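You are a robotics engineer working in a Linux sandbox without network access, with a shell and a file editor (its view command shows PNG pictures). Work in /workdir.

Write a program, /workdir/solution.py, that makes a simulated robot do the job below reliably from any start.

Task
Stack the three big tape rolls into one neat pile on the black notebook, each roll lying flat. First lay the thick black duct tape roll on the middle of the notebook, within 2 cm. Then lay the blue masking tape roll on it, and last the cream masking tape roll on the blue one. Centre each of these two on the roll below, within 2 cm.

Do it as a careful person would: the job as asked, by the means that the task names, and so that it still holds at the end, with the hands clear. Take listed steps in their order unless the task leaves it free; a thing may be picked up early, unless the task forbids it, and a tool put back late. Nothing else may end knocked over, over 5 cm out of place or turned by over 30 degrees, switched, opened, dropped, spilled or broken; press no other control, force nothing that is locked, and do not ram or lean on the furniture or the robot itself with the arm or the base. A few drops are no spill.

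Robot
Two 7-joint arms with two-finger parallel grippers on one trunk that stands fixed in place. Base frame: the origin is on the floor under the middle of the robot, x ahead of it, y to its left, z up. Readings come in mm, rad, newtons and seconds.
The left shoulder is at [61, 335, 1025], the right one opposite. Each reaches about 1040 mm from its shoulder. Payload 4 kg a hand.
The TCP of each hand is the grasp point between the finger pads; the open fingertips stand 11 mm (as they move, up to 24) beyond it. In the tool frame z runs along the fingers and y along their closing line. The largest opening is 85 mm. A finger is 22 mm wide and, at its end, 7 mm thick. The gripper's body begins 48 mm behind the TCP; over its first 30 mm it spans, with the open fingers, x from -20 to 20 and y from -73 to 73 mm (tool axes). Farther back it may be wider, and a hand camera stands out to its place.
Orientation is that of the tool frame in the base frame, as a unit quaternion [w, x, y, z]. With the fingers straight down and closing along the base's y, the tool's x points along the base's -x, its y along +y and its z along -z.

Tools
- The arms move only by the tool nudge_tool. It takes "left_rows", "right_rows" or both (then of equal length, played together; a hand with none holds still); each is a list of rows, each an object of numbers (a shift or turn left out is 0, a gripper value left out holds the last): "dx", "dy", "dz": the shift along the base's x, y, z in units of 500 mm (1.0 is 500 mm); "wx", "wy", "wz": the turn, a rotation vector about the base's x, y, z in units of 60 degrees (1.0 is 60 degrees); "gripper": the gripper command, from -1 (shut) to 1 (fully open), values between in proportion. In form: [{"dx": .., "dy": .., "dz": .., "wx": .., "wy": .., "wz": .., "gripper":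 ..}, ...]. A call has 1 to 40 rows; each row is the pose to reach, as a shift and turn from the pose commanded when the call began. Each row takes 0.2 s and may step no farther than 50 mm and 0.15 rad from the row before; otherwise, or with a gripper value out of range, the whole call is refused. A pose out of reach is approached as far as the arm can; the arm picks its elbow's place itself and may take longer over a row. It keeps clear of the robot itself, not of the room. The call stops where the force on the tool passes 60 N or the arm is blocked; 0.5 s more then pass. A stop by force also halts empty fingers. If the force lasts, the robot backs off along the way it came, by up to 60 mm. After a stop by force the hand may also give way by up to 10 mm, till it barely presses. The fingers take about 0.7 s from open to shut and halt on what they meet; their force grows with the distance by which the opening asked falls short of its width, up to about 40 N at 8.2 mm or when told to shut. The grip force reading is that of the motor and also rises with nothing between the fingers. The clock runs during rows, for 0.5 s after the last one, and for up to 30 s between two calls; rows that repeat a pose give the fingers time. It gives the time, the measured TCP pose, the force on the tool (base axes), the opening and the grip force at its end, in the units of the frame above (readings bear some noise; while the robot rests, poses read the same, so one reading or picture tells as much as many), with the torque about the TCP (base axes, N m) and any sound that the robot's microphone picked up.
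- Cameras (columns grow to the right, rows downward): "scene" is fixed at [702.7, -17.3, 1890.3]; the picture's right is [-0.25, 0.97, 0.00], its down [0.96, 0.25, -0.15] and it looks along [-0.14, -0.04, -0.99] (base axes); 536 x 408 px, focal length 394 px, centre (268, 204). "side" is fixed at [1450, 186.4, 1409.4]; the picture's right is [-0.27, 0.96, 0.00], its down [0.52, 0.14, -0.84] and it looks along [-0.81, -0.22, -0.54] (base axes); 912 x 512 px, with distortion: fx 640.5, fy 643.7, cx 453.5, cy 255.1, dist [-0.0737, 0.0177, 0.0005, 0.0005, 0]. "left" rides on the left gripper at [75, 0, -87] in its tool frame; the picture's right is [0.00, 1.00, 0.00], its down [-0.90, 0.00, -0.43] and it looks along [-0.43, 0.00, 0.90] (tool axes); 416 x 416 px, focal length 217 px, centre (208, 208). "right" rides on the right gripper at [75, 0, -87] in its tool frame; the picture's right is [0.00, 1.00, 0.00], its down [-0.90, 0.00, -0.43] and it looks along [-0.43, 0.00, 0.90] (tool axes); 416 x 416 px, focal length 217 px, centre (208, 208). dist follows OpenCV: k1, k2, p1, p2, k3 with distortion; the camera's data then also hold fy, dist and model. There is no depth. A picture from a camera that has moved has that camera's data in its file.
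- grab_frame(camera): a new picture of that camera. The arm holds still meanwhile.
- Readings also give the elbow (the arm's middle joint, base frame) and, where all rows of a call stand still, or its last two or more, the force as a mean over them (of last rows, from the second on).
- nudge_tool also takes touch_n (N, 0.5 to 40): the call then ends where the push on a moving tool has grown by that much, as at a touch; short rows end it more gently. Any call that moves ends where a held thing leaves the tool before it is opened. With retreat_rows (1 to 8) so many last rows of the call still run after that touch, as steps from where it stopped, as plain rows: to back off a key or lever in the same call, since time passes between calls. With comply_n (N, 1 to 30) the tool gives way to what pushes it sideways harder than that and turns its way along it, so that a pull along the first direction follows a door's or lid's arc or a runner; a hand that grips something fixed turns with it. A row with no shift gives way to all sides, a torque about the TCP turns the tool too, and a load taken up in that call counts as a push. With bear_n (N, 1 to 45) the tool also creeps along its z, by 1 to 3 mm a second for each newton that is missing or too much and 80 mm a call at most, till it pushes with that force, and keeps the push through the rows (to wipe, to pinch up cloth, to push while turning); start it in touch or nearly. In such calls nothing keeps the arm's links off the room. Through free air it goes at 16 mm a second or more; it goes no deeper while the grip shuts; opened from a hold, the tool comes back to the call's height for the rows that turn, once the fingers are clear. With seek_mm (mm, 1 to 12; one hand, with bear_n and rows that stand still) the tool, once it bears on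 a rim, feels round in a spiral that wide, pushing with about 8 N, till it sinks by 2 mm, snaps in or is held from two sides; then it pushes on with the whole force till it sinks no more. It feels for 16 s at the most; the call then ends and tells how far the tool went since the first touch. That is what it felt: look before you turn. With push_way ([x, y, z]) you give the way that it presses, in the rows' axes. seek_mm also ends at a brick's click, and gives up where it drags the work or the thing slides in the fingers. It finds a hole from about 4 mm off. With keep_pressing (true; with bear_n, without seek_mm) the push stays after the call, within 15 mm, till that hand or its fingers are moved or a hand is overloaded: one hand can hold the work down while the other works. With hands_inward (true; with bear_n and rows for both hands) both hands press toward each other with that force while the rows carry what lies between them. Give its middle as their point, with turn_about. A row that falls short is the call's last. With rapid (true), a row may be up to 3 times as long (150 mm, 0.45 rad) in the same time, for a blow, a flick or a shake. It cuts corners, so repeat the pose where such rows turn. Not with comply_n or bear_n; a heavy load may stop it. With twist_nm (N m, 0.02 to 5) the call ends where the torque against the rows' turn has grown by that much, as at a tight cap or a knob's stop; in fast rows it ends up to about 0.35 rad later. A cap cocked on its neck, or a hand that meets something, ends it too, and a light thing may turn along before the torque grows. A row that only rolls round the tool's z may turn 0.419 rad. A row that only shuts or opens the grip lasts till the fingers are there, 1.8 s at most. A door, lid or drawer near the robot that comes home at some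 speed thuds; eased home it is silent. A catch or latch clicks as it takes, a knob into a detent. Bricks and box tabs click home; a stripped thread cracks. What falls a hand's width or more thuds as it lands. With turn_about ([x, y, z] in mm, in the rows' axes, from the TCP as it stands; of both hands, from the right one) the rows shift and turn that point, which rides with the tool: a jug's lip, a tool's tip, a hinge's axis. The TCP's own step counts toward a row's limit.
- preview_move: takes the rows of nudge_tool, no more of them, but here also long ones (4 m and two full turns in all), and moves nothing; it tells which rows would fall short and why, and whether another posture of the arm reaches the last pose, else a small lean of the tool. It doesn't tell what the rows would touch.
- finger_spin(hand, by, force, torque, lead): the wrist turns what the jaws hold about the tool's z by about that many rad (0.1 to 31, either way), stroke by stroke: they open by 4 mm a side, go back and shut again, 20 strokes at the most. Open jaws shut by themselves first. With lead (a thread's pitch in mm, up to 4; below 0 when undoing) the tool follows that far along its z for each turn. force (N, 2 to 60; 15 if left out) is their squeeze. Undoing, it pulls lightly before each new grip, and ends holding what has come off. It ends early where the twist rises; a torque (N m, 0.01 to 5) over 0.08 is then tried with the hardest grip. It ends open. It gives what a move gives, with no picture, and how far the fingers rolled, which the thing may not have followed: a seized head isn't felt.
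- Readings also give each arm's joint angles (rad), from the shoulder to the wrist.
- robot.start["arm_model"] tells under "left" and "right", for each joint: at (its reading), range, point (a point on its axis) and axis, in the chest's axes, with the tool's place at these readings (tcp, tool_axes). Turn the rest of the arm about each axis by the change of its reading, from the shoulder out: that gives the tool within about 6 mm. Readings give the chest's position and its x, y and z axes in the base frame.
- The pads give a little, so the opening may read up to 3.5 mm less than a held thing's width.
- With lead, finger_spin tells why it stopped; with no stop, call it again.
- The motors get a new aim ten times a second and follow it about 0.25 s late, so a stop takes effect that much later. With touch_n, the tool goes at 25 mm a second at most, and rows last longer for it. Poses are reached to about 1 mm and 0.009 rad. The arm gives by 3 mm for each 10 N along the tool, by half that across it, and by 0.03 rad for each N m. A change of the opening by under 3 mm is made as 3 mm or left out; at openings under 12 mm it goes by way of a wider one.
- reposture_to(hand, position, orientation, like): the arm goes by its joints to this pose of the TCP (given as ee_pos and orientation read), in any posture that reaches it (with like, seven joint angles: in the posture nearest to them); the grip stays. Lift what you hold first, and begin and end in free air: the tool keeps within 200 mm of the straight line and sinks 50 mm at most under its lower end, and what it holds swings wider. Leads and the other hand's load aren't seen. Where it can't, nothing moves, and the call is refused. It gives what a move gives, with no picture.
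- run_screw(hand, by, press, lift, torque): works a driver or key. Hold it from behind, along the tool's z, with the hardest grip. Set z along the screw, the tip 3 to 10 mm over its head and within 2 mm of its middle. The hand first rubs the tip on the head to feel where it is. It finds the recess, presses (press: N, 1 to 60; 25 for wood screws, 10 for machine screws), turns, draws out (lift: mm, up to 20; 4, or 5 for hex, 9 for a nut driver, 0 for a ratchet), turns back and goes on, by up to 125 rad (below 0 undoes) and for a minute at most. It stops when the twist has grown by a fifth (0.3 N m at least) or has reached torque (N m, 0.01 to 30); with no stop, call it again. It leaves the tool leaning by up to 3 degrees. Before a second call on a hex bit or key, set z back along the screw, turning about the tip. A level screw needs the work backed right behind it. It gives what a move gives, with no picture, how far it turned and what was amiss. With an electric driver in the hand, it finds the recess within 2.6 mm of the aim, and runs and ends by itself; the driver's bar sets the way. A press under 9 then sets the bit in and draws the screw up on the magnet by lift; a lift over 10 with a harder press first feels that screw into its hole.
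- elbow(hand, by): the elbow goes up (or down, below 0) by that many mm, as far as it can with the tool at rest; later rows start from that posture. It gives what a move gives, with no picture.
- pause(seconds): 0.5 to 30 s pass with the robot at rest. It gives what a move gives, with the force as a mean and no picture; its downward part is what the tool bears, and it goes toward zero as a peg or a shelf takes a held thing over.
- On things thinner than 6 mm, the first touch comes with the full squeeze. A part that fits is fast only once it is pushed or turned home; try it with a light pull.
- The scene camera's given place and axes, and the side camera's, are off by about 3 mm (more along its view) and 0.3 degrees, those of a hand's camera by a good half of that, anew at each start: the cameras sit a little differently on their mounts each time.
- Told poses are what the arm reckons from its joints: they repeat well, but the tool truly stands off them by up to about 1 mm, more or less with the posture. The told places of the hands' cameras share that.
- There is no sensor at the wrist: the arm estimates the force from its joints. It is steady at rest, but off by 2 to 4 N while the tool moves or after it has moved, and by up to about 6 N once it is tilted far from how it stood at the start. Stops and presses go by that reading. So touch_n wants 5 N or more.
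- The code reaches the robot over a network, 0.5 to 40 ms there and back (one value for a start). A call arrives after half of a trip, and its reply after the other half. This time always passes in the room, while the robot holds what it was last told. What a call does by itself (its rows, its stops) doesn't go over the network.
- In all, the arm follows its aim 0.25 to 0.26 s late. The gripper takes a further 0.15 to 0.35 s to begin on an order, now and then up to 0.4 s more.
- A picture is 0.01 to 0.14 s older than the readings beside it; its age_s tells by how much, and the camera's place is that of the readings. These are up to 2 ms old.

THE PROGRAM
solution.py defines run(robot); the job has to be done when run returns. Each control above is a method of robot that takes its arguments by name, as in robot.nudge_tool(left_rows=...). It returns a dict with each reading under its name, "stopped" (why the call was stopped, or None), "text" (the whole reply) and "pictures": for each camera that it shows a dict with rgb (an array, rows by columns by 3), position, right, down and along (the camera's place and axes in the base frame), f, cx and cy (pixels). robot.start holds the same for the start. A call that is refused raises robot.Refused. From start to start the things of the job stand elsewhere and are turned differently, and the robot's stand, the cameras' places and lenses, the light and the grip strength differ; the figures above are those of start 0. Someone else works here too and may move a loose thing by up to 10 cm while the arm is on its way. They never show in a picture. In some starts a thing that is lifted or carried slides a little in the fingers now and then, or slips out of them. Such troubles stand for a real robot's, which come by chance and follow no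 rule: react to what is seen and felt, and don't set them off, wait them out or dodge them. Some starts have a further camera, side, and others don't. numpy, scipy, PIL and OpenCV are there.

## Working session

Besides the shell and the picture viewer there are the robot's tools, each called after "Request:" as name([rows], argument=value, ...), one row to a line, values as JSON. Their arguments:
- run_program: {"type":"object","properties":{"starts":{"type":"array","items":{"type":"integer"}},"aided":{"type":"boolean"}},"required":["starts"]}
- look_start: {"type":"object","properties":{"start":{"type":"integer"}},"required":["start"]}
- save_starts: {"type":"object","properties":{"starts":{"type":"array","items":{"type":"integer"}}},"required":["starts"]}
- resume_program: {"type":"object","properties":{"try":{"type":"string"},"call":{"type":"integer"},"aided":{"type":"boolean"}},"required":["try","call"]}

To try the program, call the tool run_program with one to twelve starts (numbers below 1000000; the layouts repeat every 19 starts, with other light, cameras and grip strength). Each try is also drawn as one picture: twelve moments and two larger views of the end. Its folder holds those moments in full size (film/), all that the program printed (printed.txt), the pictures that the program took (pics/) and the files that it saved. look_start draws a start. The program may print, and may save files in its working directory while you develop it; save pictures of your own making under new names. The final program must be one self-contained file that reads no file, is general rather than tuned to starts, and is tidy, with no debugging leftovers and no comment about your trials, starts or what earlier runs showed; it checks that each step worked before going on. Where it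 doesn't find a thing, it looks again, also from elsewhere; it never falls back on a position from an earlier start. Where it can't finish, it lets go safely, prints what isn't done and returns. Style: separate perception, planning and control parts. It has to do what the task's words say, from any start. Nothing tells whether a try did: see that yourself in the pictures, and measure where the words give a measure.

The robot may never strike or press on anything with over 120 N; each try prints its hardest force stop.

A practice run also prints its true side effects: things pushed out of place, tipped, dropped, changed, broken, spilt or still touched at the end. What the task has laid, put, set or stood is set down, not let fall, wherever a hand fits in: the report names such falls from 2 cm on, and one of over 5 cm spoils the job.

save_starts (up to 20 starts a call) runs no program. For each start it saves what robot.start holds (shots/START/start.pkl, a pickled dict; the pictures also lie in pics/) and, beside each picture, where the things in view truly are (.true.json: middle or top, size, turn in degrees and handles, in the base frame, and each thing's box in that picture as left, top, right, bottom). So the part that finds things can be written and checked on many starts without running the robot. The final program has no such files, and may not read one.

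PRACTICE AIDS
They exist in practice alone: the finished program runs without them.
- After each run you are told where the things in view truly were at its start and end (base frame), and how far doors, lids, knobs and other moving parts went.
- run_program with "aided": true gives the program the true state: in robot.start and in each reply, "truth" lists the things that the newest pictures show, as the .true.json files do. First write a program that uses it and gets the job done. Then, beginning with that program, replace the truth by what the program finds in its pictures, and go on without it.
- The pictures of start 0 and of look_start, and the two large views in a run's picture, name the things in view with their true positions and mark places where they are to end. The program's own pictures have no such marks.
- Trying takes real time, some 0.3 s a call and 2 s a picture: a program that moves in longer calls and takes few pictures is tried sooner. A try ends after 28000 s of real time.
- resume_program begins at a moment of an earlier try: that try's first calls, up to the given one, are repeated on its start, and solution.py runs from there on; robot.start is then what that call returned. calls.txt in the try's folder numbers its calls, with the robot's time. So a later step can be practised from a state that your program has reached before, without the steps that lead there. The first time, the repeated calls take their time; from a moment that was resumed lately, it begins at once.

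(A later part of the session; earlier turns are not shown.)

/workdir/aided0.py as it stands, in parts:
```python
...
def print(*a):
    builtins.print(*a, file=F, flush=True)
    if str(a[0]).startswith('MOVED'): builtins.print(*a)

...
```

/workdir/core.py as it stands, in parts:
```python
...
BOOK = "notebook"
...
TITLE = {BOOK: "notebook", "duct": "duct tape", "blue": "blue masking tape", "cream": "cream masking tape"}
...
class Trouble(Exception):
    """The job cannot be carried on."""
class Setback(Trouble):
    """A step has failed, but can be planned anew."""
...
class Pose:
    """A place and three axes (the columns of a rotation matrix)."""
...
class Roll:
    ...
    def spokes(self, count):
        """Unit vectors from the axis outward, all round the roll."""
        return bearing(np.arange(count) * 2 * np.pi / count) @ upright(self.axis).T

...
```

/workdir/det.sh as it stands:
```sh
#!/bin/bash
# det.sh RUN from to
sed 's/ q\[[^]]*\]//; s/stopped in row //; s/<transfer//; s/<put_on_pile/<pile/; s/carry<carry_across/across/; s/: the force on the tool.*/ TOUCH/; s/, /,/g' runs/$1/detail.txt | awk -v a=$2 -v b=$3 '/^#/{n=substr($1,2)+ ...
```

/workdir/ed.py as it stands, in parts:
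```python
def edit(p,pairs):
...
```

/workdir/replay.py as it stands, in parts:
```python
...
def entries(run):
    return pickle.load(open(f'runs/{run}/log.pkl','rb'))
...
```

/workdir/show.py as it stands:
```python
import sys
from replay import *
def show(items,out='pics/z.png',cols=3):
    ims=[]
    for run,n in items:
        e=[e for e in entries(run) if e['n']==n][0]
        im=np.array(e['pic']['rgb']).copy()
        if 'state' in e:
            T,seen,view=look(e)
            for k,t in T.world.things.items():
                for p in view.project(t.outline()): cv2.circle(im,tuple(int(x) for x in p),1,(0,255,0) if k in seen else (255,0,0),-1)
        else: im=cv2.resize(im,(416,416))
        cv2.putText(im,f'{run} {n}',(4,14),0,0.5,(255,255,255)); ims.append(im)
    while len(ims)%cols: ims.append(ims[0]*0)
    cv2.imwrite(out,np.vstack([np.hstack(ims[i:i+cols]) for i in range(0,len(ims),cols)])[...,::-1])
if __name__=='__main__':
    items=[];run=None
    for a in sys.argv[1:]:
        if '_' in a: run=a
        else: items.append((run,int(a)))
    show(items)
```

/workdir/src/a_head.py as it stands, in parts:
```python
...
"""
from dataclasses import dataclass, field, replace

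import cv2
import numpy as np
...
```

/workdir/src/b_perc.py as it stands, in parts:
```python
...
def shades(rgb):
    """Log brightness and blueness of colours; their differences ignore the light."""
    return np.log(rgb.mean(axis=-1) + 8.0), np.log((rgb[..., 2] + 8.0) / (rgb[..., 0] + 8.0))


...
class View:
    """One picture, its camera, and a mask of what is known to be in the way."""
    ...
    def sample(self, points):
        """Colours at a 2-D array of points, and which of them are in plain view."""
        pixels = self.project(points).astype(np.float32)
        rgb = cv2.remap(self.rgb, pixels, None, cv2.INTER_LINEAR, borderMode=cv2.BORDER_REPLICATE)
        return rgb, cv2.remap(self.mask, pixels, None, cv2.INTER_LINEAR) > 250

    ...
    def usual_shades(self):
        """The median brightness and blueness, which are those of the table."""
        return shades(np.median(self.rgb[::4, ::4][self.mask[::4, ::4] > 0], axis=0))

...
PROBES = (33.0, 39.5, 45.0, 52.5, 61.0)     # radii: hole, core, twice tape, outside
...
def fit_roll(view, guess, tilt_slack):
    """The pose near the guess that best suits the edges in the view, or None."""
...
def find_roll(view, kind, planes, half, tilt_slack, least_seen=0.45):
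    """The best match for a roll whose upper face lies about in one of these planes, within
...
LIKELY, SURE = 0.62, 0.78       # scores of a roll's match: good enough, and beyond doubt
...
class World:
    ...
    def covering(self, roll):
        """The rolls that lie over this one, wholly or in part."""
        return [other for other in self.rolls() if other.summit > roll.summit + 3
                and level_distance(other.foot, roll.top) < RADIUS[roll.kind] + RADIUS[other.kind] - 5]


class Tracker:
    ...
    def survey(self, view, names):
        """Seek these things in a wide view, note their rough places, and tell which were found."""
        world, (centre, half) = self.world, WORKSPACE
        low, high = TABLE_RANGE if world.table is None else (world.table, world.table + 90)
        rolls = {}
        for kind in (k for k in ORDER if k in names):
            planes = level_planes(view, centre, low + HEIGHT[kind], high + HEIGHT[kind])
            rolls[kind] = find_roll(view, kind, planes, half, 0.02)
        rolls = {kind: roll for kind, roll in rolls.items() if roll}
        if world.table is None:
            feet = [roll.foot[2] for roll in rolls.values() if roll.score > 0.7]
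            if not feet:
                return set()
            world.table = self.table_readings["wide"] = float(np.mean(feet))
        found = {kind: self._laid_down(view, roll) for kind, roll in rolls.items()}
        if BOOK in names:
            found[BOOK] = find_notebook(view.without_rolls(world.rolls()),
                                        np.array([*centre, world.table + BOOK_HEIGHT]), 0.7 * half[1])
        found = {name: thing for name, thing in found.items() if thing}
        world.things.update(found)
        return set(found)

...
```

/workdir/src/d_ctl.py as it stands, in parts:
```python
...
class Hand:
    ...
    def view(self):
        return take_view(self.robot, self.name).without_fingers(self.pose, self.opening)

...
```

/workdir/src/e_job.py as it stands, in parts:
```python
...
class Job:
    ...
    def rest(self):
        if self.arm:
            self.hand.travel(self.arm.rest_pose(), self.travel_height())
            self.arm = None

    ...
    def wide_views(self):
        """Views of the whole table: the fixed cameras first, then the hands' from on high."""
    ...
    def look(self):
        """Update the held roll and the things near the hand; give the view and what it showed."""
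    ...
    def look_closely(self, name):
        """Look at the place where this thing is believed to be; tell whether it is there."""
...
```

```bash
cd /workdir; cat src/e_job.py src/z_dev.py; cat replay.py build.sh
```

```text
# ======================================================================
# The job
# ======================================================================

MAX_ROUNDS = 30


class Job:
    """Looks, makes the one move that the pile needs next, checks it, and so on."""

    def __init__(self, robot):
        self.robot = robot
        readings = dict(robot.start)
        self.hands = {name: Hand(robot, name, readings) for name in HANDS}
        self.arms = [Arm(name, robot.start) for name in HANDS]
        self.fixed_cameras = [name for name in ("scene", "side") if name in robot.start["pictures"]]
        self.tracker = Tracker()
        self.world = self.tracker.world
        self.arm = None         # the arm that is out over the table; the other rests
        self.grasp = None       # how the roll in its hand was taken
        self.held = None        # that roll, in the tool frame

    @property
    def hand(self):
        return self.hands[self.arm.name]

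    def do(self):
        self.get_ready()
        for _ in range(MAX_ROUNDS):
            try:
                if self.world.doubted:
                    self.look_for(next(n for n in (*reversed(ORDER), BOOK) if n in self.world.doubted))
                elif next_move(self.world):
                    self.transfer(*next_move(self.world))
                elif self.still_stands():
                    return
            except Setback as setback:
                print(f"Trying again: {setback}.")
                self.free_hand()
        raise Trouble("too many tries have failed")

    # ---- Arms ---------------------------------------------------------

    def get_ready(self):
        """Take both arms out of the cameras' way and find all four things."""
        for arm in self.arms:
            hand = self.hands[arm.name]
            hand.move(arm.halfway_to_rest(hand.pose, hand.last_joint))
            hand.go(arm.rest_pose())
            hand.set_opening(OPEN)
        missing, views = {BOOK, *ORDER}, []
        for view in self.wide_views():
            views.append(view)
            missing -= self.tracker.survey(view, missing)
            if not missing:
                break
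        else:
            raise Trouble("not found: " + ", ".join(TITLE[name] for name in sorted(missing)))
        self.tracker.map_clutter(views)
        self.world.doubted = {BOOK} | {roll.kind for roll in self.world.rolls() if roll.score < SURE}
        for name in sorted(self.world.doubted):
            self.look_for(name)
        self.world.homes = [thing.top for thing in self.world.things.values()]

    def rest(self):
        if self.arm:
            self.hand.travel(self.arm.rest_pose(), self.travel_height())
            self.arm = None

    def travel_height(self):
        return self.arms[0].rest_pose().position[2] if self.world.table is None else self.world.table + TRAVEL_HEIGHT

    def bring(self, arm, pose):
        """Bring this arm's empty hand to a pose; the other one goes to rest first."""
        if arm is not self.arm:
            self.rest()
            self.arm = arm
        self.hand.travel(pose, self.travel_height())

    # ---- Looking ------------------------------------------------------

    def wide_views(self):
        """Views of the whole table: the fixed cameras first, then the hands' from on high."""
        self.rest()
        for camera in self.fixed_cameras:
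            yield take_view(self.robot, camera)
        for arm in self.arms:
            for heading in np.sign(arm.shoulder[1]) * np.array([0.35, -0.1, -0.55]):
                self.bring(arm, Pose(arm.shoulder + 600 * bearing(heading) - 15 * UP, hand_axes(heading, LEANS[1])))
                yield self.hand.view()

    def look(self):
        """Update the held roll and the things near the hand; give the view and what it showed."""
        view = self.tracker.corrected(self.hand.view(), self.arm.name)
        if self.held:
            roll = self.tracker.find_held(view, self.held.in_base(self.hand.pose))
            if not roll:
                raise Setback(f"the {TITLE[self.held.kind]} is not in the hand as it should be")
            self.held = roll.in_tool(self.hand.pose)
            view = view.without_rolls([roll])
        return view, self.tracker.update(view)

    def look_closely(self, name):
        """Look at the place where this thing is believed to be; tell whether it is there."""
        point = np.array([*self.world.things[name].top[:2], self.world.table + 40])
        for arm in sorted(self.arms, key=lambda arm: level_distance(arm.shoulder, point) - 150 * (arm is self.arm)):
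            for pose in arm.view_poses(point):
                self.bring(arm, pose)
                self.world.doubted.add(name)
                self.look()
                if name not in self.world.doubted:
                    return True
        return False

    def look_for(self, name):
        """Find a thing that is not where it was, or may not be."""
        if self.look_closely(name):
            return
        for view in self.wide_views():
            if self.tracker.survey(view, {name}) and self.look_closely(name):
                return
        raise Trouble(f"the {TITLE[name]} is not to be found")

    def still_stands(self):
        """With both hands clear, make sure that nothing has changed since the last close look."""
        self.rest()
        probe = Tracker()
        probe.world.table = self.world.table
        probe.survey(take_view(self.robot, "scene"), {ORDER[-1]})
        top = probe.world.things.get(ORDER[-1])
        if not top or level_distance(top.top, self.world.things[ORDER[-1]].top) > 25:
            self.look_for(ORDER[-1])
            self.rest()
        return not self.world.doubted and next_move(self.world) is None

    # ---- Moving a roll ------------------------------------------------

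    def transfer(self, kind, to_pile):
        goal = self.world.things[BELOW[kind]].top if to_pile else None
        roll = self.world.things[kind]
        grasp, direct = choose_grasp(self.world, self.arms, roll, goal)
        try:
            self.approach(grasp, kind, to_pile)
            view = self.pick(grasp, kind)
        except Setback:
            self.world.mishaps.append(grasp.pose(roll).position)
            raise
        if to_pile and direct:
            self.put_on_pile(view)
        else:
            self.put_aside()

    def approach(self, grasp, kind, to_pile):
        """Bring the open fingers just over the roll, watching that it stays where it was."""
        def check(planned, slack):
            if kind not in self.look()[1]:
                self.world.doubted.add(kind)
                raise Setback(f"the {TITLE[kind]} is not where it was")
            if self.tracker.read_table(self.arm.name, kind):
                self.look()
            roll = self.world.things[kind]
            if np.linalg.norm(roll.top - planned.top) > slack or roll.axis @ planned.axis < np.cos(2 * LEVEL):
                raise Setback(f"the {TITLE[kind]} lies otherwise than planned")
            if self.world.doubted or next_move(self.world) != (kind, to_pile):
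                raise Setback("the things on the table have changed")
            return roll

        roll = self.world.things[kind]
        self.bring(grasp.arm, drawn_clear(self.world, grasp.pose(roll)))
        roll = check(roll, 30.0)
        self.hand.go(grasp.near_pose(roll))
        check(roll, 6.0)

    def pick(self, grasp, kind):
        """Take the roll and lift it off; give the view of it in the hand."""
        hand, roll = self.hand, self.world.things[kind]
        pose = grasp.pose(roll)
        if not hand.move(pose, 5.0, touch=10):
            short = hand.miss(pose)
            if short > 7.0:
                raise Setback(f"the fingers met something over the {TITLE[kind]}")
            hand.go(pose.backed(short + 5.0))
        hand.set_opening(0.0)
        if not hand.holds_wall():
            self.world.doubted.add(kind)
            raise Setback(f"the fingers missed the {TITLE[kind]}")
        self.grasp, self.held = grasp, roll.in_tool(hand.pose)
        del self.world.things[kind]
        lowest = roll.foot[2] - RADIUS[kind] * np.sin(roll.tilt)
        rise = max(carry_height(self.world, kind, roll.foot, roll.foot) - lowest, 15.0)
        self.carry(hand.aim.shifted(rise * UP))
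        return self.look()[0]

    def carry(self, pose):
        self.hand.go(pose, CARRY)
        if not self.hand.holds_wall():
            raise Setback(f"the {TITLE[self.held.kind]} slipped out")

    def carry_across(self, pose):
        """Carry the roll to a pose: up if need be, across no higher than it must, then up or down."""
        start, end = (tool.to_base(self.held.foot) for tool in (self.hand.aim, pose))
        height = max(carry_height(self.world, self.held.kind, start, end), min(start[2], end[2]))
        if height > start[2] + 4:
            self.carry(self.hand.aim.shifted((height - start[2]) * UP))
        self.carry(pose.shifted((height - end[2]) * UP))
        if abs(height - end[2]) > 2:
            self.carry(pose)

    def laying_pose(self, foot):
        heading = np.arctan2(*self.hand.pose.axes[1::-1, 0])
        return choose_laying(self.world, self.grasp, self.held, foot, heading)

    def put_on_pile(self, view):
        """Sight the pile from beside it, move over it, look once more and lay the roll."""
        world, kind = self.world, self.held.kind
        below = BELOW[kind]
        for attempt in range(4):
            lookout = choose_lookout(world, self.grasp, self.held, self.hand.pose, view,
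                                     world.things[below], 25.0 * attempt)
            if not lookout:
                break
            self.carry_across(lookout)
            view, seen = self.look()
            if below not in seen and not self.confirm_from_afar(below):
                continue
            foot = world.things[below].top
            pose = self.laying_pose(foot)
            if not pose or not is_settled(world, below) or in_the_way(world, kind):
                break
            self.carry_across(pose.shifted(14 * UP))
            view, _ = self.look()
            if level_distance(world.things[below].top, foot) < 8 and self.lay(foot, below):
                return
        raise Setback(f"the {TITLE[kind]} cannot be laid on the {TITLE[below]} as things are")

    def confirm_from_afar(self, name):
        """Whether the scene camera sees this thing where it was; if elsewhere, that is noted."""
        old = self.world.things[name]
        if not self.tracker.survey(take_view(self.robot, "scene").without_rolls(
                [self.held.in_base(self.hand.pose)]), {name}):
            return False
        new = self.world.things[name]
        if level_distance(new.top, old.top) < 18 and name not in self.world.doubted:
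            self.world.things[name] = old
            return True
        self.world.things[name] = at_height(new, old.top[2])
        self.world.doubted.add(name)
        return False

    def put_aside(self):
        start = self.hand.pose.to_base(self.held.foot)
        foot = choose_free_spot(self.world, self.arms, self.grasp, self.held, start)
        pose = None if foot is None else self.laying_pose(foot)
        if pose:
            self.carry_across(pose.shifted(14 * UP))
        if not (pose and self.lay(foot)):
            raise Setback(f"the {TITLE[self.held.kind]} could not be set aside")

    def lay(self, foot, below=None):
        """Lower the roll onto foot and let go; False, the roll still held, if it isn't borne as it should."""
        hand = self.hand
        over = hand.aim.shifted((foot - hand.aim.to_base(self.held.foot)) * [1, 1, 0])
        if hand.miss(over) > 2.0:
            self.carry(over)
        gap = over.to_base(self.held.foot)[2] - foot[2]
        touched = not hand.move(over.shifted(-(gap + 8) * UP), CREEP, touch=6)
        hand.ease_off()
        if hand.holds_wall():
            view, _ = self.look()
            astray = below in ORDER and not shows_core(view, Roll(below, foot))
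            if astray or not touched or hand.pose.to_base(self.held.foot)[2] > foot[2] + 7:
                self.carry(over)
                return False
        self.let_go()
        self.look()
        return True

    def let_go(self):
        """Open the fingers and draw them out along their own line."""
        hand = self.hand
        if self.held:
            roll = self.held.in_base(hand.pose)
            self.world.things[roll.kind] = roll
            self.world.doubted.add(roll.kind)
            self.held = None
        if abs(hand.opening - OPEN) > 4:
            hand.set_opening(OPEN)
        if hand.pose.position[2] < self.travel_height() - 5:
            hand.go(hand.aim.backed(50.0), CARRY)
            hand.go(drawn_clear(self.world, hand.aim.backed(-50.0)))

    def free_hand(self):
        """After a setback: set down what is still held, and get the hand open and clear."""
        if self.arm is None or self.world.table is None:
            return
        hand = self.hand
        hand.refresh()
        if self.held and hand.holds_wall():
            try:
                self.put_aside()
                return
            except Setback:
                if self.held and hand.holds_wall():
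                    hand.move(hand.aim.shifted((self.world.table - hand.aim.position[2]) * UP), 2 * CREEP, touch=6)
                    hand.ease_off()
        self.let_go()

    # ---- Giving up ----------------------------------------------------

    def give_up(self, reason):
        try:
            self.free_hand()
            self.rest()
        except (Trouble, self.robot.Refused) as trouble:
            print(f"The hand could not be taken to rest: {trouble}.")
        for kind in ORDER:
            if kind in self.world.doubted or not is_settled(self.world, kind):
                print(f"Not done: the {TITLE[kind]} is not known to lie centred on the {TITLE[BELOW[kind]]}.")
        print(f"Stopped because {reason}.")


def run(robot):
    job = Job(robot)
    try:
        job.do()
    except (Trouble, robot.Refused) as trouble:
        job.give_up(trouble)
    else:
        print("The three rolls are piled on the notebook.")


# ---- development wrapper (not part of the final program) ----
import pickle as _pk, time as _tm, inspect
_run = run
FAULT = '@FAULT@'
class _Spy:
    def __init__(s, r):
        s._r = r; s.start = r.start; s.Refused = r.Refused; s.log = []; s.f = open('detail.txt', 'w'); s.read = dict(r.start); s.n = 0; s.drops = 0; s.done = {'duct'}; s.rng = np.random.default_rng(int(np.asarray(r.start['pictures']['scene']['rgb']).sum())); s.blind = ('scene', 'side')
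    def say(s, *a): print(*a, file=s.f, flush=True)
    def nudge_tool(s, **k):
        h = 'left' if 'left_rows' in k else 'right'; rows = k[h + '_rows']
        who = '<'.join(f.function for f in inspect.stack()[2:7] if f.function not in ('do', 'run', '<module>', 'move', 'go'))
        m = 0
        if FAULT == 'edge' and who.startswith('carry<carry_across<put_on_pile') and s.job.held.kind not in s.done:
            j = s.job; foot = j.hand.pose.to_base(j.held.foot)
            off = [level_distance(foot + 500 * np.array([r['dx'], r['dy'], 0]), j.world.things[BELOW[j.held.kind]].top) for r in rows]
            if off[-1] < 40:
                m = 1 + int(np.argmin(np.abs(np.array(off) - s.rng.uniform(55, 100)))); s.done.add(j.held.kind); print('offset', j.held.kind, round(off[m - 1]))
        if m or FAULT == 'drop' and who.startswith('carry<carry_across') and len(rows) >= 4 and s.drops < 2 and s.rng.random() < 0.3:
            s.drops += 1
            m = m or int(s.rng.integers(max(1, len(rows) // 4), len(rows)))
            s._r.nudge_tool(**{h + '_rows': rows[:m]})
            s._r.nudge_tool(**{h + '_rows': [{'gripper': 0.6}] * 3})
            s._r.nudge_tool(**{h + '_rows': [{'dz': 0.0}] * 3}); s.n += 1
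            rep = dict(s._r.nudge_tool(**{h + '_rows': [{'gripper': -1}] * 3}), stopped='INJECTED DROP'); s.n += 2
            if FAULT == 'drop': print('injected drop, row', m, 'of', len(rows))
        else:
            rep = s._r.nudge_tool(**k)
        s.read.update(rep); s.n += 1
        s.say(f"#{s.n} {rep['clock']:.1f} {h[0]} n{len(rows)} {who} p{np.round(rep[h + '_ee_pos']).astype(int).tolist()} F{rep[h + '_wrist_force']} w{rep[h + '_gripper_width']} q{np.round(rep[h + '_joint angles'], 1).tolist()}", (rep['stopped'] or '')[:75], *[l for l in rep['text'].splitlines() if not l.startswith(('left', 'right', 'clock', 'chest', 'stopped'))])
        return rep
    def pause(s, **k):
        rep = s._r.pause(**k); s.read.update(rep); s.n += 1; s.say(f'#{s.n} pause'); return rep
    def grab_frame(s, camera):
        rep = s._r.grab_frame(camera=camera); s.n += 1
        if FAULT == 'blind' and camera in s.blind:
            rep['pictures'][camera]['rgb'] = np.full_like(rep['pictures'][camera]['rgb'], 60)
        tr = [t for t in rep.get('truth', []) if t['name'] in ('duct tape', 'notebook', 'masking tape')]
        s.log.append(dict(n=s.n, cam=camera, pic=dict(rep['pictures'][camera]), truth=tr, read={k: v for k, v in s.read.items() if k not in ('pictures', 'truth', 'text', 'arm_model')}))
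        s.say(f"#{s.n} pic {camera}", *[f"T:{t['name'][:4]}{np.round(t['centre']).astype(int).tolist()}t{t['tilt']}" for t in tr])
        return rep
def run(robot):
    spy = _Spy(robot); look = Job.look
    def d(t): return f"{np.round(t.top).astype(int).tolist()}" + (f"t{np.degrees(t.tilt):.0f}" if isinstance(t, Roll) else '') + f"s{t.score:.2f}"
    def look2(self):
        import copy
        spy.job = self
        before = copy.deepcopy((self.world, self.held, self.tracker.table_readings))
        try:
            v, seen = look(self)
        finally:
            spy.log[-1]['state'] = [{k: (vars(x) if hasattr(x, 'score') else x) for k, x in dict(before[0].things, held=before[1]).items()}, before[0].table, before[0].doubted, before[2]]
        spy.say('     ', *[f"{k}{d(t)}" for k, t in self.world.things.items() if k in seen], f"HELD{d(self.held.in_base(self.hand.pose))} tool{np.round(self.held.top, 1).tolist()}" if self.held else '', f"doubt{self.world.doubted}" if self.world.doubted else '', f"table {self.world.table:.1f}")
        if FAULT == 'shift' and self.held and spy.drops < 2 and inspect.stack()[1].function in ('pick', 'put_on_pile') and spy.rng.random() < 0.3:
            spy.drops += 1
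            sh = spy.rng.uniform(30, 100) * bearing(spy.rng.uniform(0, 6.28))
            name = BELOW[self.held.kind]
            print('injected shift', name, np.round(sh[:2]), inspect.stack()[1].function); spy.say('INJECTED SHIFT')
            while True:
                self.world.things[name] = replace(self.world.things[name], top=self.world.things[name].top + sh)
                if name == BOOK: break
                name = BELOW[name]
        return v, seen
    Job.look = look2
    t = _tm.process_time()
    if FAULT == 'blind': print('blind', spy.blind)
    try:
        _run(spy)
    finally:
        spy.say('cpu', _tm.process_time() - t)
        _pk.dump(spy.log, open('log.pkl', 'wb'))
import pickle,numpy as np,importlib,core
from core import *
def entries(run):
    return pickle.load(open(f'runs/{run}/log.pkl','rb'))
def rebuild(e):
    things,table,doubted,tr=e['state']
    T=Tracker(); T.world.table=table; T.world.doubted=set(doubted); T.table_readings=dict(tr)
    held=None
    for k,v in things.items():
        if v is None: continue
        o=Notebook(**v) if k==BOOK else Roll(**v)
        if k=='held': held=o
        else: T.world.things[k]=o
    h=Hand(None,e['cam'],e['read'])
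    view=View(e['pic']).without_fingers(h.pose,h.opening)
    return T,h,held,T.corrected(view,e['cam'])
def look(e):
    T,h,held,view=rebuild(e)
    if held:
        r=T.find_held(view,held.in_base(h.pose))
        if r: view=view.without_rolls([r])
    return T,T.update(view),view
def true_book(e):
    t=[t for t in e['truth'] if t['name']=='notebook']
    return t[0] if t else None
#!/bin/bash
cd /workdir
cat src/a_head.py src/b_perc.py src/c_plan.py src/d_ctl.py src/e_job.py > core.py
if [ "$1" = dev ]; then cat core.py src/z_dev.py | sed "s/@FAULT@/$2/" > solution.py; else cp core.py solution.py; fi
python3 -c "import ast;ast.parse(open('solution.py').read())"
```

```bash
cd /workdir; ls runs/012_start46; head -30 runs/012_start46/printed.txt; ./det.sh 012_start46 0 40
```

```text
calls.txt
detail.txt
film
film.png
log.pkl
pics
printed.txt
solution.py
blind ('scene', 'side')
Trying again: the duct tape is not where it was.
Trying again: the duct tape lies otherwise than planned.
Trying again: the duct tape lies otherwise than planned.
Trying again: the duct tape lies otherwise than planned.
Trying again: the duct tape lies otherwise than planned.
Trying again: the duct tape lies otherwise than planned.
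Trying again: the duct tape lies otherwise than planned.
Trying again: the duct tape lies otherwise than planned.
Trying again: the duct tape lies otherwise than planned.
Trying again: the duct tape lies otherwise than planned.
Trying again: the duct tape lies otherwise than planned.
Trying again: the duct tape lies otherwise than planned.
Trying again: the duct tape lies otherwise than planned.
Trying again: the duct tape lies otherwise than planned.
Trying again: the duct tape is not where it was.
Trying again: the duct tape lies otherwise than planned.
Trying again: the duct tape lies otherwise than planned.
Trying again: the duct tape is not where it was.
Trying again: the duct tape lies otherwise than planned.
Trying again: the duct tape lies otherwise than planned.
Trying again: the duct tape lies otherwise than planned.
Trying again: the duct tape lies otherwise than planned.
Trying again: the duct tape lies otherwise than planned.
Trying again: the duct tape lies otherwise than planned.
Trying again: the duct tape lies otherwise than planned.
Trying again: the duct tape lies otherwise than planned.
Trying again: the duct tape lies otherwise than planned.
Not done: the duct tape is not known to lie centred on the notebook.
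Not done: the blue masking tape is not known to lie centred on the duct tape.
#1 4.0 l n17 get_ready p[387,290,1020] F[-1.4,-3.1,-1.7] w85.2 
#2 7.9 l n17 get_ready p[400,541,1000] F[-1.4,-2.5,-2.2] w85.2 
#3 9.7 l n3 set_opening<get_ready p[400,540,1000] F[0.9,-1.3,-2.7] w47.3 
#4 12.8 r n13 get_ready p[433,-486,1022] F[1.0,0.6,1.6] w85.2 
#5 16.1 r n14 get_ready p[400,-541,1001] F[2.4,-2.2,2.0] w85.2 
#6 17.9 r n3 set_opening<get_ready p[400,-541,1001] F[2.3,-2.1,1.9] w47.3 
#7 pic scene T:duct[605,-552,734]t0 T:note[658,-191,716]t0 T:mask[589,103,722]t0 T:mask[756,208,722]t0
#8 pic side T:duct[605,-552,734]t0 T:note[658,-191,716]t0 T:mask[589,103,722]t0 T:mask[756,208,722]t0
#9 23.8 l n7 travel<bring<wide_views p[624,536,1009] F[-0.5,-2.3,-2.5] w47.3 
#10 pic left T:duct[605,-552,734]t0 T:note[658,-191,716]t0 T:mask[589,103,722]t0 T:mask[756,208,722]t0
#11 31.4 l n8 travel<bring<wide_views p[657,270,1010] F[0.0,-0.9,-1.1] w47.3 
#12 pic left T:duct[605,-552,734]t0 T:note[658,-191,716]t0 T:mask[589,103,722]t0 T:mask[756,208,722]t0
#13 36.2 l n8 travel<bring<wide_views p[572,17,1010] F[-0.2,-3.0,0.0] w47.3 
#14 pic left T:duct[605,-552,734]t0 T:note[658,-191,716]t0 T:mask[589,103,722]t0 T:mask[756,208,722]t0
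#15 40.5 l n8 travel<bring<look_closely p[762,155,903] F[-0.4,-3.2,-1.4] w47.3 
#16 pic left T:duct[605,-552,734]t0 T:note[658,-191,716]t0 T:mask[589,103,722]t0 T:mask[756,208,722]t0
      cream[754,205,739]t0s0.95  doubt{'notebook','duct'} table 709.3
#17 44.7 l n5 travel<bring<look_closely p[671,177,880] F[3.0,-2.3,1.6] w47.3 
#18 pic left T:duct[605,-552,734]t0 T:note[658,-191,716]t0 T:mask[589,103,722]t0 T:mask[756,208,722]t0
      cream[752,206,737]t0s0.97 duct[868,210,835]t0s0.64  doubt{'notebook'} table 709.3
#19 50.0 l n14 travel<rest<bring p[399,540,1000] F[0.2,-1.0,-0.6] w47.3 
#20 52.9 r n11 travel<bring<look_closely p[562,-211,904] F[3.0,-2.0,0.9] w47.3 
#21 pic right T:duct[605,-552,734]t0 T:note[658,-191,716]t0 T:mask[589,103,722]t0 T:mask[756,208,722]t0
      notebook[653,-190,722]s0.82   table 709.3
#22 57.1 r n11 travel<rest<bring p[399,-541,1000] F[2.4,-0.5,0.3] w47.3 
#23 60.5 l n14 travel<bring<approach p[807,265,944] F[-2.5,-0.7,-0.2] w47.3 
#24 pic left T:duct[605,-552,734]t0 T:note[658,-191,716]t0 T:mask[589,103,722]t0 T:mask[756,208,722]t0
       doubt{'duct'} table 709.3
#25 pause
#26 67.3 l n2 travel<bring<look_closely p[776,224,903] F[0.1,-1.3,-0.1] w47.3 
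#27 pic left T:duct[605,-552,734]t0 T:note[658,-191,716]t0 T:mask[589,103,722]t0 T:mask[756,208,722]t0
      cream[755,205,739]t0s0.97  doubt{'duct'} table 709.3
#28 71.8 l n5 travel<bring<look_closely p[684,238,879] F[0.5,-3.3,1.9] w47.3 
#29 pic left T:duct[605,-552,734]t0 T:note[658,-191,716]t0 T:mask[589,103,722]t0 T:mask[756,208,722]t0
      cream[753,206,738]t0s0.97 duct[873,235,835]t0s0.66   table 709.3
#30 77.0 l n5 travel<bring<approach p[811,288,945] F[0.5,-1.7,-0.8] w47.3 
#31 pic left T:duct[605,-552,734]t0 T:note[658,-191,716]t0 T:mask[589,103,722]t0 T:mask[756,208,722]t0
      duct[952,252,861]t5s0.64   table 709.3
#32 pause
#33 85.5 l n4 travel<bring<approach p[852,310,948] F[0.7,-3.2,1.5] w47.3 
#34 pic left T:duct[605,-552,734]t0 T:note[658,-191,716]t0 T:mask[589,103,722]t0 T:mask[756,208,722]t0
      duct[947,267,861]t52s0.63   table 709.3
#35 pause
#36 92.5 l n10 travel<bring<approach p[845,232,943] F[-0.5,-4.6,0.9] w47.3 
#37 pic left T:duct[605,-552,734]t0 T:note[658,-191,716]t0 T:mask[589,103,722]t0 T:mask[756,208,722]t0
      duct[925,254,849]t8s0.66   table 709.3
#38 pause
#39 99.3 l n10 travel<bring<approach p[830,219,945] F[-0.6,-2.8,1.0] w47.3 
#40 pic left T:duct[605,-552,734]t0 T:note[658,-191,716]t0 T:mask[589,103,722]t0 T:mask[756,208,722]t0
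      cream[754,206,745]t9s0.89 duct[947,227,865]t7s0.64   table 709.3
```

```bash
cd /workdir; OMP_NUM_THREADS=1 python3 show.py 012_start46 10 12 14 18 29 31
```

```text
(no output)
```

View /workdir/pics/z.png

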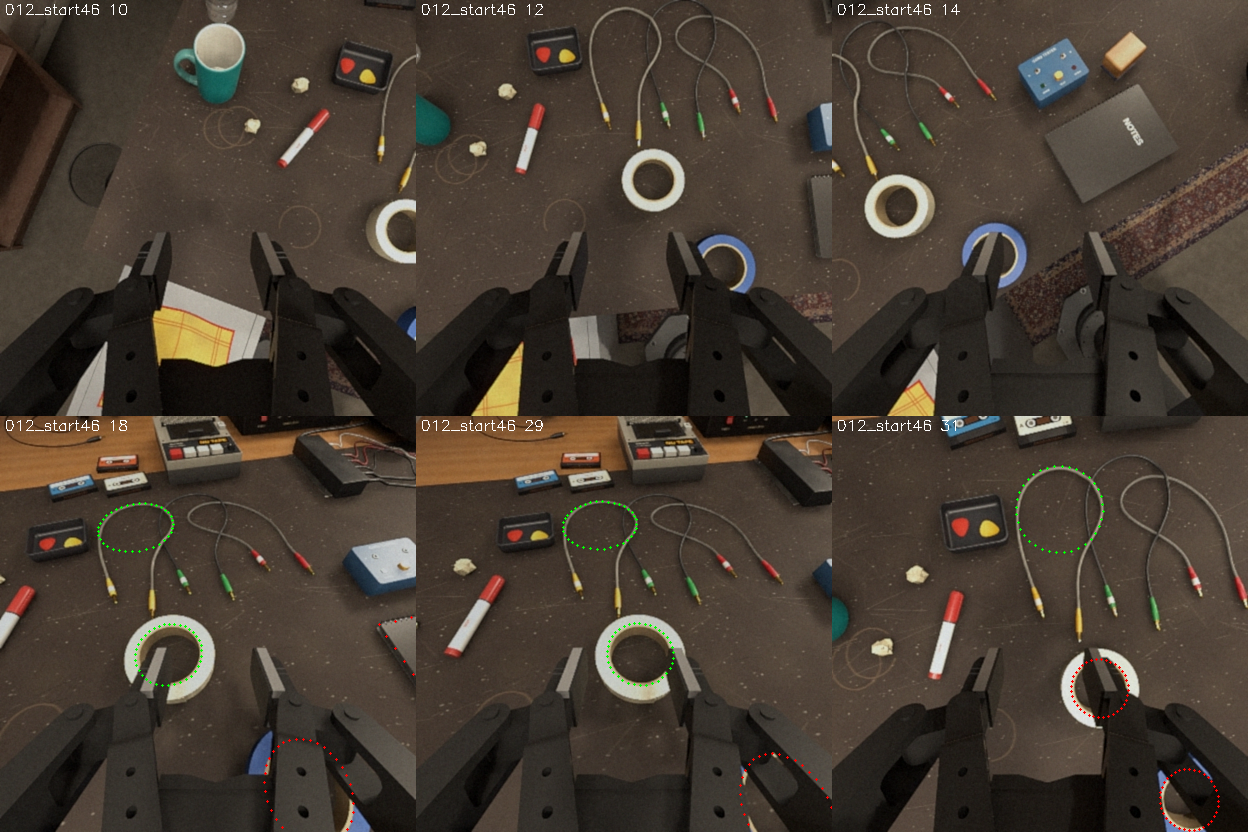

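```bash
cd /workdir; cat t_fit.py t_wide.py t_false.py mkset.py; ls shots | wc -l; ls shots/0 shots/0/pics
```

```text
from replay import *
import sys,core
from multiprocessing import Pool
D=pickle.load(open('rollset.pkl','rb'))
def spoil(pic,blur,seed):
    if not blur: return pic
    rgb=cv2.GaussianBlur(np.asarray(pic['rgb'],np.float32),(0,0),blur)
    rgb+=np.random.default_rng(seed).normal(0,3,rgb.shape)
    return {**pic,'rgb':np.clip(rgb,0,255)}
def one(a):
    i,blur=a
    run,n,cam,held,r,pic,mask=D[i]
    rng=np.random.default_rng(i)
    f=fit_roll(View(spoil(pic,blur,i),mask),replace(r,top=r.top+rng.normal(0,1.2,3)),0.1)
    return (f.score,level_distance(f.top,r.top),f.top[2]-r.top[2],np.degrees(f.tilt)) if f else (0,0,0,0)
def bench(kinds=ORDER,blurs=(0,0.9)):
    with Pool(2) as P:
        for kind in kinds:
          for held in (False,True):
            for blur in blurs:
                I=[i for i,d in enumerate(D) if d[4].kind==kind and d[3]==held]
                A=np.array(P.map(one,[(i,blur) for i in I]))
                p=lambda x,q:np.percentile(x,q).round(2 if x.max()<=1 else 1)
                print(f'{kind:5} held={held:d} b={blur} n={len(I)} score',p(A[:,0],[0,2,10,50]),'xy',p(A[:,1],[50,100]),'z',p(A[:,2],[0,50,100]),'tilt',p(A[:,3],[50,90,98,100]))
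if __name__=='__main__': bench()
from replay import *
import glob,sys,json
from multiprocessing import Pool
def one(a):
    run,cam=a
    if cam=='scene':
        e=entries(run)[0]; pic=e['pic']; tr=e['truth']
    else:
        i=int(run); pic=pickle.load(open(f'shots/{i}/start.pkl','rb'))['pictures'][cam]
        j=json.load(open(glob.glob(f'shots/{i}/pics/*{cam}*.true.json')[0])); j=j if isinstance(j,list) else j.get('things',j.get('truth')); tr=[t for t in j if t['name'] in ('duct tape','notebook','masking tape')]
    T=Tracker(); f=T.survey(View(pic),{BOOK,*ORDER})
    ms=[t for t in tr if t['name']=='masking tape']
    true={'blue':ms[:1],'cream':ms[-1:],'duct':[t for t in tr if t['name']=='duct tape'],BOOK:[t for t in tr if t['name']=='notebook']}
    return [T.world.table or 0]+[x for k in (*ORDER,BOOK) for x in ((T.world.things[k].score,level_distance(T.world.things[k].top,np.array(true[k][0]['centre'])) if true[k] else -1) if k in f else (0,-1))]
with Pool(2) as P:
  for cam,runs in (('scene',sorted(r.split('/')[1] for p in sys.argv[1:] for r in glob.glob('runs/%s_*'%p))),('side',[str(i) for i in range(20)])):
    A=np.array(P.map(one,[(r,cam) for r in runs]))
    print(cam,len(A),'table',np.percentile(A[:,0],[0,50,100]).round(1))
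    for i,k in enumerate((*ORDER,BOOK)):
        s,d=A[:,1+2*i],A[:,2+2*i]
        print('  ',k,'missed',(s==0).sum(),'score',np.percentile(s[s>0],[0,10,50]).round(2),'err',np.percentile(d[s>0],[50,90,100]).round(1),[(runs[j],s[j].round(2)) for j in np.flatnonzero(d>25)])
from t_fit import *
def fp(i):
    run,n,cam,held,r,pic,mask=D[i]
    e=[e for e in entries(run) if e['n']==n][0]
    ms=[t for t in e['truth'] if t['name']=='masking tape']
    out=[]
    for k,t in zip(('blue','cream','duct'),ms+[t for t in e['truth'] if t['name']=='duct tape']):
        if k==r.kind: continue
        true=Roll(k,np.array(t['centre'],float)+[0,0,HEIGHT[k]/2])
        v=View(pic,mask); v=View(pic,v.mask&~v._silhouette(np.vstack([x+66*true.spokes(24) for x in (true.top,true.foot)])))
        c=r.top+[60,0,0]
        for name,planes,half in (('level',level_planes(v,c,690+HEIGHT[k],800+HEIGHT[k]),MOVED),('lean',leaning_planes(v,k,c,710.),(16.,MOVED))):
            if name=='lean' and i%4: continue
            f=find_roll(v,k,planes,half,0.1)
            if f and v.share_seen(f.outline())>0.4: out.append((round(f.score,2),run,n,k,name,np.round(f.top).tolist(),round(np.degrees(f.tilt))))
    return out
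with Pool(2) as P: O=sum(P.map(fp,range(0,len(D),3)),[])
print(len(O)); [print(o) for o in sorted(O,reverse=True)[:12]]
from replay import *
import glob,sys
D=[]
rng=np.random.default_rng(0)
for run in sorted(r.split('/')[1] for p in sys.argv[1:] for r in glob.glob('runs/%s_*'%p)):
    got=[]
    for e in entries(run):
        if 'state' not in e: continue
        T,h,held,view=rebuild(e)
        rolls=[]
        ms=[t for t in e['truth'] if t['name']=='masking tape']
        if len(ms)!=2 or any(t['tilt']>2 for t in e['truth']): continue
        for k,t in zip(('blue','cream','duct'),ms+[t for t in e['truth'] if t['name']=='duct tape']):
            rolls.append(Roll(k,np.array(t['centre'],float)+[0,0,HEIGHT[k]/2]))
        rolls.sort(key=lambda r:-r.top[2])
        for i,r in enumerate(rolls):
            isheld=bool(held and held.kind==r.kind)
            v=view.without_rolls(rolls[:i]) if i else view
            if level_distance(r.top,view.eye)<260 and v.share_seen(r.outline())>(0.5 if isheld else 0.6) and not any(level_distance(o.top,r.top)<100 for o in rolls[:i]):
                got.append((run,e['n'],e['cam'],isheld,r,v.picture,v.mask))
    seenk={}
    for g in got: seenk.setdefault((g[4].kind,g[3],g[2]),[]).append(g)
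    for k,l in seenk.items():
        for i in rng.permutation(len(l))[:1 if k[1] else 2]: D.append(l[i])
pickle.dump(D,open('rollset.pkl','wb')); print(len(D))
20
shots/0:
pics
start.pkl

shots/0/pics:
000_left.json
000_left.png
000_left.true.json
000_right.json
000_right.png
000_right.true.json
000_scene.json
000_scene.png
000_scene.true.json
000_side.json
000_side.png
000_side.true.json
```

```bash
cd /workdir; cat > t_brown.py <<'E'
from t_fit import *
import glob
def stat(view,r):
    rgb, seen = view.sample(r.top + np.array(PROBES)[:, None, None] * r.spokes(48))
    ok=seen[0]&seen[1]&seen[3]
    light,blue=shades(rgb); ul,ub=view.usual_shades()
    return [np.median((blue[1]-np.minimum(blue[2],blue[3]))[ok]),np.median((blue[1]-(blue[2]+blue[3])/2)[ok]),np.median((blue[1]-ub)[ok]),np.median(((blue[2]+blue[3])/2-ub)[ok]),np.median(((light[2]+light[3])/2-ul)[ok]),r.score]
A=[]
for run,n,cam,held,r,pic,mask in D:
    if r.kind!='duct': continue
    v=View(pic,mask); f=fit_roll(v,r,0.1)
    if f: A.append(stat(v,f))
print('close',len(A)); print(np.percentile(A,[0,5,50,95,100],axis=0).round(2))
A=[]
for run in sorted(r.split('/')[1] for p in ('006','007','008','009','010') for r in glob.glob('runs/%s_*'%p)):
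    e=entries(run)[0]; t=[t for t in e['truth'] if t['name']=='duct tape'][0]
    v=View(e['pic']); f=find_roll(v,'duct',[Pose(np.array(t['centre'])+[0,0,24.],np.eye(3))],30.,0.02)
    if f: A.append(stat(v,f))
print('scene',len(A)); print(np.percentile(A,[0,5,50,95,100],axis=0).round(2))
A=[]
for e in entries('012_start46')[:22]:
    if 'state' in e:
        T,seen,v=look(e)
        if 'duct' in seen: A.append(stat(v,T.world.things['duct']))
print('cable',len(A)); print(np.percentile(A,[0,5,50,95,100],axis=0).round(2))
E
OMP_NUM_THREADS=1 python3 t_brown.py
```

```text
close 140
[[-0.33 -0.33 -0.25  0.05 -0.13  0.88]
 [-0.3  -0.31 -0.18  0.12  0.01  0.95]
 [-0.23 -0.23 -0.08  0.16  0.11  0.97]
 [-0.11 -0.12  0.04  0.18  0.27  0.98]
 [ 0.   -0.    0.19  0.19  0.42  0.98]]
scene 35
[[-0.04 -0.11 -0.02  0.01 -0.19  0.97]
 [-0.02 -0.09 -0.02  0.02 -0.09  0.98]
 [ 0.07 -0.03  0.04  0.06  0.06  0.98]
 [ 0.14  0.05  0.1   0.1   0.15  0.98]
 [ 0.18  0.07  0.13  0.1   0.22  0.98]]
cable 13
[[ 0.12  0.1   0.12  0.   -0.08  0.63]
 [ 0.13  0.11  0.13  0.   -0.06  0.63]
 [ 0.14  0.13  0.15  0.02 -0.03  0.64]
 [ 0.15  0.13  0.2   0.07  0.03  0.73]
 [ 0.15  0.13  0.21  0.08  0.05  0.73]]
```

```bash
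cd /workdir; grep -hoE "(duct|blue|cream)\[[^]]*\]t[0-9]+s0\.[0-9]+" runs/0{08,09,10,11}_*/detail.txt runs/007_*/detail.txt | sed -E 's/\[.*\]t/ /; s/s0/ 0/' | awk '{b=($3<0.78)?"weak":"sure"; t=($2>4)?"tilted":"flat"; c[$1" "t" "b]++} END{for(k in c) print k,c[k]}' | sort; grep -E "(duct|blue|cream)\[[^]]*\]t[0-9]+s0\.(6|7[0-7])" -l runs/0{07,08,09,10,11}_*/detail.txt;  grep -hoE "(duct|blue|cream)\[[^]]*\]t[0-9]+s0\.(6[0-9]|7[0-7])" runs/0{07,08,09,10,11}_*/detail.txt | head -50
```

```text
blue flat sure 286
blue flat weak 3
blue tilted sure 18
cream flat sure 211
cream flat weak 1
cream tilted sure 19
cream tilted weak 13
duct flat sure 286
duct flat weak 1
duct tilted sure 2
runs/010_start36/detail.txt
runs/010_start37/detail.txt
runs/010_start38/detail.txt
runs/010_start40/detail.txt
blue[695, -122, 795]t0s0.74
cream[731, -48, 782]t63s0.76
blue[692, -123, 796]t0s0.76
cream[729, -48, 782]t63s0.73
duct[662, -31, 768]t0s0.76
blue[759, -164, 798]t0s0.73
cream[745, 277, 735]t0s0.74
cream[742, 278, 735]t19s0.73
cream[745, 278, 735]t5s0.72
cream[742, 278, 735]t19s0.75
cream[743, 278, 735]t18s0.74
cream[742, 278, 735]t20s0.72
cream[743, 278, 735]t18s0.73
cream[744, 279, 733]t13s0.73
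cream[743, 278, 735]t18s0.75
cream[745, 278, 735]t5s0.74
cream[743, 278, 734]t17s0.74
cream[742, 278, 736]t19s0.72
```

```bash
cd /workdir; cat > /tmp/e.py <<'E'
from ed import edit
edit('src/e_job.py',[
(('    def look_for(self, name):','    def still_stands'),'''    def clues(self, name):
        """Put the thing at each place where it may be, in turn: its last, then those that wide views show."""
        yield self.world.things[name]
        for view in self.wide_views():
            if self.tracker.survey(view, {name}):
                yield self.world.things[name]

    def look_for(self, name):
        """Find a thing that is not where it was, or may not be; a weak match stands only for want of a better."""
        world, weak = self.world, []
        for _ in self.clues(name):
            if self.look_closely(name):
                thing = world.things[name]
                if name == BOOK or thing.score > SURE or world.covering(thing):
                    return
                weak.append(thing)
        if not weak:
            raise Trouble(f"the {TITLE[name]} is not to be found")
        world.things[name] = max(weak, key=lambda roll: roll.score)
        world.doubted.discard(name)

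'''),
('''                raise Setback(f"the {TITLE[kind]} lies otherwise than planned")''','''                if roll.score < SURE:
                    self.world.doubted.add(kind)
                raise Setback(f"the {TITLE[kind]} lies otherwise than planned")'''),
])
edit('src/b_perc.py',[('if roll.score > 0.7]','if roll.score > SURE]')])
E
cat ed.py; PYTHONPATH=. python3 /tmp/e.py; sed -n 95,135p src/e_job.py; ./build.sh dev blind; OMP_NUM_THREADS=1 python3 t_wide.py 007 008
```

```text
def edit(p,pairs):
    s=open(p).read()
    for a,b in pairs:
        if isinstance(a,tuple):
            i=s.index(a[0]); j=s.index(a[1],i); s=s[:i]+b+s[j:]
        else:
            assert s.count(a)==1,(a,s.count(a)); s=s.replace(a,b)
    open(p,'w').write(s)
        view = self.tracker.corrected(self.hand.view(), self.arm.name)
        if self.held:
            roll = self.tracker.find_held(view, self.held.in_base(self.hand.pose))
            if not roll:
                raise Setback(f"the {TITLE[self.held.kind]} is not in the hand as it should be")
            self.held = roll.in_tool(self.hand.pose)
            view = view.without_rolls([roll])
        return view, self.tracker.update(view)

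    def look_closely(self, name):
        """Look at the place where this thing is believed to be; tell whether it is there."""
        point = np.array([*self.world.things[name].top[:2], self.world.table + 40])
        for arm in sorted(self.arms, key=lambda arm: level_distance(arm.shoulder, point) - 150 * (arm is self.arm)):
            for pose in arm.view_poses(point):
                self.bring(arm, pose)
                self.world.doubted.add(name)
                self.look()
                if name not in self.world.doubted:
                    return True
        return False

    def clues(self, name):
        """Put the thing at each place where it may be, in turn: its last, then those that wide views show."""
        yield self.world.things[name]
        for view in self.wide_views():
            if self.tracker.survey(view, {name}):
                yield self.world.things[name]

    def look_for(self, name):
        """Find a thing that is not where it was, or may not be; a weak match stands only for want of a better."""
        world, weak = self.world, []
        for _ in self.clues(name):
            if self.look_closely(name):
                thing = world.things[name]
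                if name == BOOK or thing.score > SURE or world.covering(thing):
                    return
                weak.append(thing)
        if not weak:
            raise Trouble(f"the {TITLE[name]} is not to be found")
        world.things[name] = max(weak, key=lambda roll: roll.score)
        world.doubted.discard(name)
scene 20 table [710.4 715.6 724. ]
   duct missed 0 score [0.98 0.98 0.98] err [ 5.7  8.1 12.8] []
   blue missed 0 score [0.87 0.88 0.92] err [4.6 8.9 9.9] []
   cream missed 0 score [0.95 0.97 0.98] err [ 5.3  9.9 11.2] []
   notebook missed 0 score [0.8  0.84 0.89] err [ 5.8 10.4 14.1] []
side 20 table [707.  713.3 717.3]
   duct missed 0 score [0.84 0.89 0.98] err [3.  6.4 6.8] []
   blue missed 0 score [0.88 0.89 0.9 ] err [3.  5.3 6.4] []
   cream missed 0 score [0.95 0.97 0.98] err [3.2 5.8 7. ] []
   notebook missed 1 score [0.55 0.61 0.7 ] err [ 5.5 16.5 23.3] []
```

```bash
cd /workdir; cat > /tmp/e.py <<'E'
from ed import edit
edit('src/e_job.py',[
(('    def clues(self, name):','    def look_for'),''),
('''        """Find a thing that is not where it was, or may not be; a weak match stands only for want of a better."""
        world, weak = self.world, []
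        for _ in self.clues(name):
            if self.look_closely(name):
''','''        """Find a thing that may have moved: at its last place, then wherever a wide view shows it.

        A weak match of a roll in plain view stands only for want of a better one.
        """
        world, weak = self.world, []
        for view in chain([None], self.wide_views()):
            if (view is None or self.tracker.survey(view, {name})) and self.look_closely(name):
'''),
('''        self.rest()
        for camera in self.fixed_cameras:
''','''        for camera in self.fixed_cameras:
            self.rest()
'''),
])
edit('src/a_head.py',[('from dataclasses import dataclass, field, replace\n','from dataclasses import dataclass, field, replace\nfrom itertools import chain\n')])
E
PYTHONPATH=. python3 /tmp/e.py; ./build.sh dev blind
```

```text
(no output)
```

Request:
run_program(starts=[46,45], aided=true)

```text
start 46: the program ran to its end; ended at 180 s after 104 calls; force stops 0; side effects: none; picture: runs/013_start46/film.png
truly, at the start (base frame, mm): duct tape middle [605.0, -552.0, 734.0], turned -16.0 degrees; notebook middle [658.0, -191.0, 716.0], turned 178.0 degrees; masking tape middle [589.0, 103.0, 722.0], turned 98.0 degrees; masking tape middle [756.0, 208.0, 722.0], turned -84.0 degrees
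truly, at the end (base frame, mm): duct tape middle [656.0, -190.0, 747.0], turned 17.0 degrees; notebook middle [658.0, -191.0, 716.0], turned 178.0 degrees; masking tape middle [654.0, -190.0, 783.0], turned 78.0 degrees; masking tape middle [653.0, -189.0, 808.0], turned -118.0 degrees; duster middle [322.0, 518.0, 621.0], its own corners [[191.0, 635.0, 621.0], [203.0, 396.0, 622.0], [445.0, 406.0, 621.0], [433.0, 645.0, 623.0]], 100% lying open
truly, parts that move: test button slides from 0 (shut) to 2 (open) mm: -0 at the start, -0 to -0 on the way, -0 at the end; low c piano key turns from 0 (shut) to 4 (open) degrees: -0 at the start, -0 to -0 on the way, -0 at the end; low d piano key turns from 0 (shut) to 4 (open) degrees: -0 at the start, -0 to -0 on the way, -0 at the end; low c sharp piano key turns from 0 (shut) to 4 (open) degrees: -0 at the start, -0 to -0 on the way, -0 at the end; low e piano key turns from 0 (shut) to 4 (open) degrees: -0 at the start, -0 to -0 on the way, -0 at the end; low d sharp piano key turns from 0 (shut) to 4 (open) degrees: -0 at the start, -0 to -0 on the way, -0 at the end; low f piano key turns from 0 (shut) to 4 (open) degrees: -0 at the start, -0 to -0 on the way, -0 at the end; low g piano key turns from 0 (shut) to 4 (open) degrees: -0 at the start, -0 to -0 on the way, -0 at the end
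blind ('scene', 'side')
The three rolls are piled on the notebook.

start 45: the program ran to its end; ended at 150 s after 83 calls; force stops 0; side effects: none; picture: runs/013_start45/film.png
truly, at the start (base frame, mm): duct tape middle [638.0, -423.0, 734.0], turned -123.0 degrees; notebook middle [749.0, -36.0, 716.0], turned -175.0 degrees; masking tape middle [650.0, 305.0, 722.0], turned 6.0 degrees; masking tape middle [726.0, 519.0, 722.0], turned -60.0 degrees; felt cleaning block middle [910.0, -253.0, 726.0], turned -78.0 degrees
truly, at the end (base frame, mm): duct tape middle [746.0, -37.0, 747.0], turned -93.0 degrees; notebook middle [749.0, -36.0, 716.0], turned -175.0 degrees; masking tape middle [748.0, -36.0, 783.0], turned -44.0 degrees; masking tape middle [747.0, -34.0, 808.0], turned -119.0 degrees; duster middle [372.0, 518.0, 621.0], its own corners [[241.0, 635.0, 621.0], [253.0, 396.0, 622.0], [495.0, 406.0, 621.0], [483.0, 645.0, 623.0]], 100% lying open
truly, parts that move: test button slides from 0 (shut) to 2 (open) mm: -0 at the start, -0 to -0 on the way, -0 at the end; low c piano key turns from 0 (shut) to 4 (open) degrees: -0 at the start, -0 to -0 on the way, -0 at the end; low d piano key turns from 0 (shut) to 4 (open) degrees: -0 at the start, -0 to -0 on the way, -0 at the end; low c sharp piano key turns from 0 (shut) to 4 (open) degrees: -0 at the start, -0 to -0 on the way, -0 at the end; shift key slides from 0 (shut) to 2 (open) mm: -0 at the start, -0 to -0 on the way, -0 at the end; low e piano key turns from 0 (shut) to 4 (open) degrees: -0 at the start, -0 to -0 on the way, -0 at the end; low d sharp piano key turns from 0 (shut) to 4 (open) degrees: -0 at the start, -0 to -0 on the way, -0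 at the end; caps key slides from 0 (shut) to 2 (open) mm: -0 at the start, -0 to -0 on the way, -0 at the end
blind ('scene', 'side')
The three rolls are piled on the notebook.
```

```bash
cd /workdir; ./build.sh dev shift
```

```text
(no output)
```

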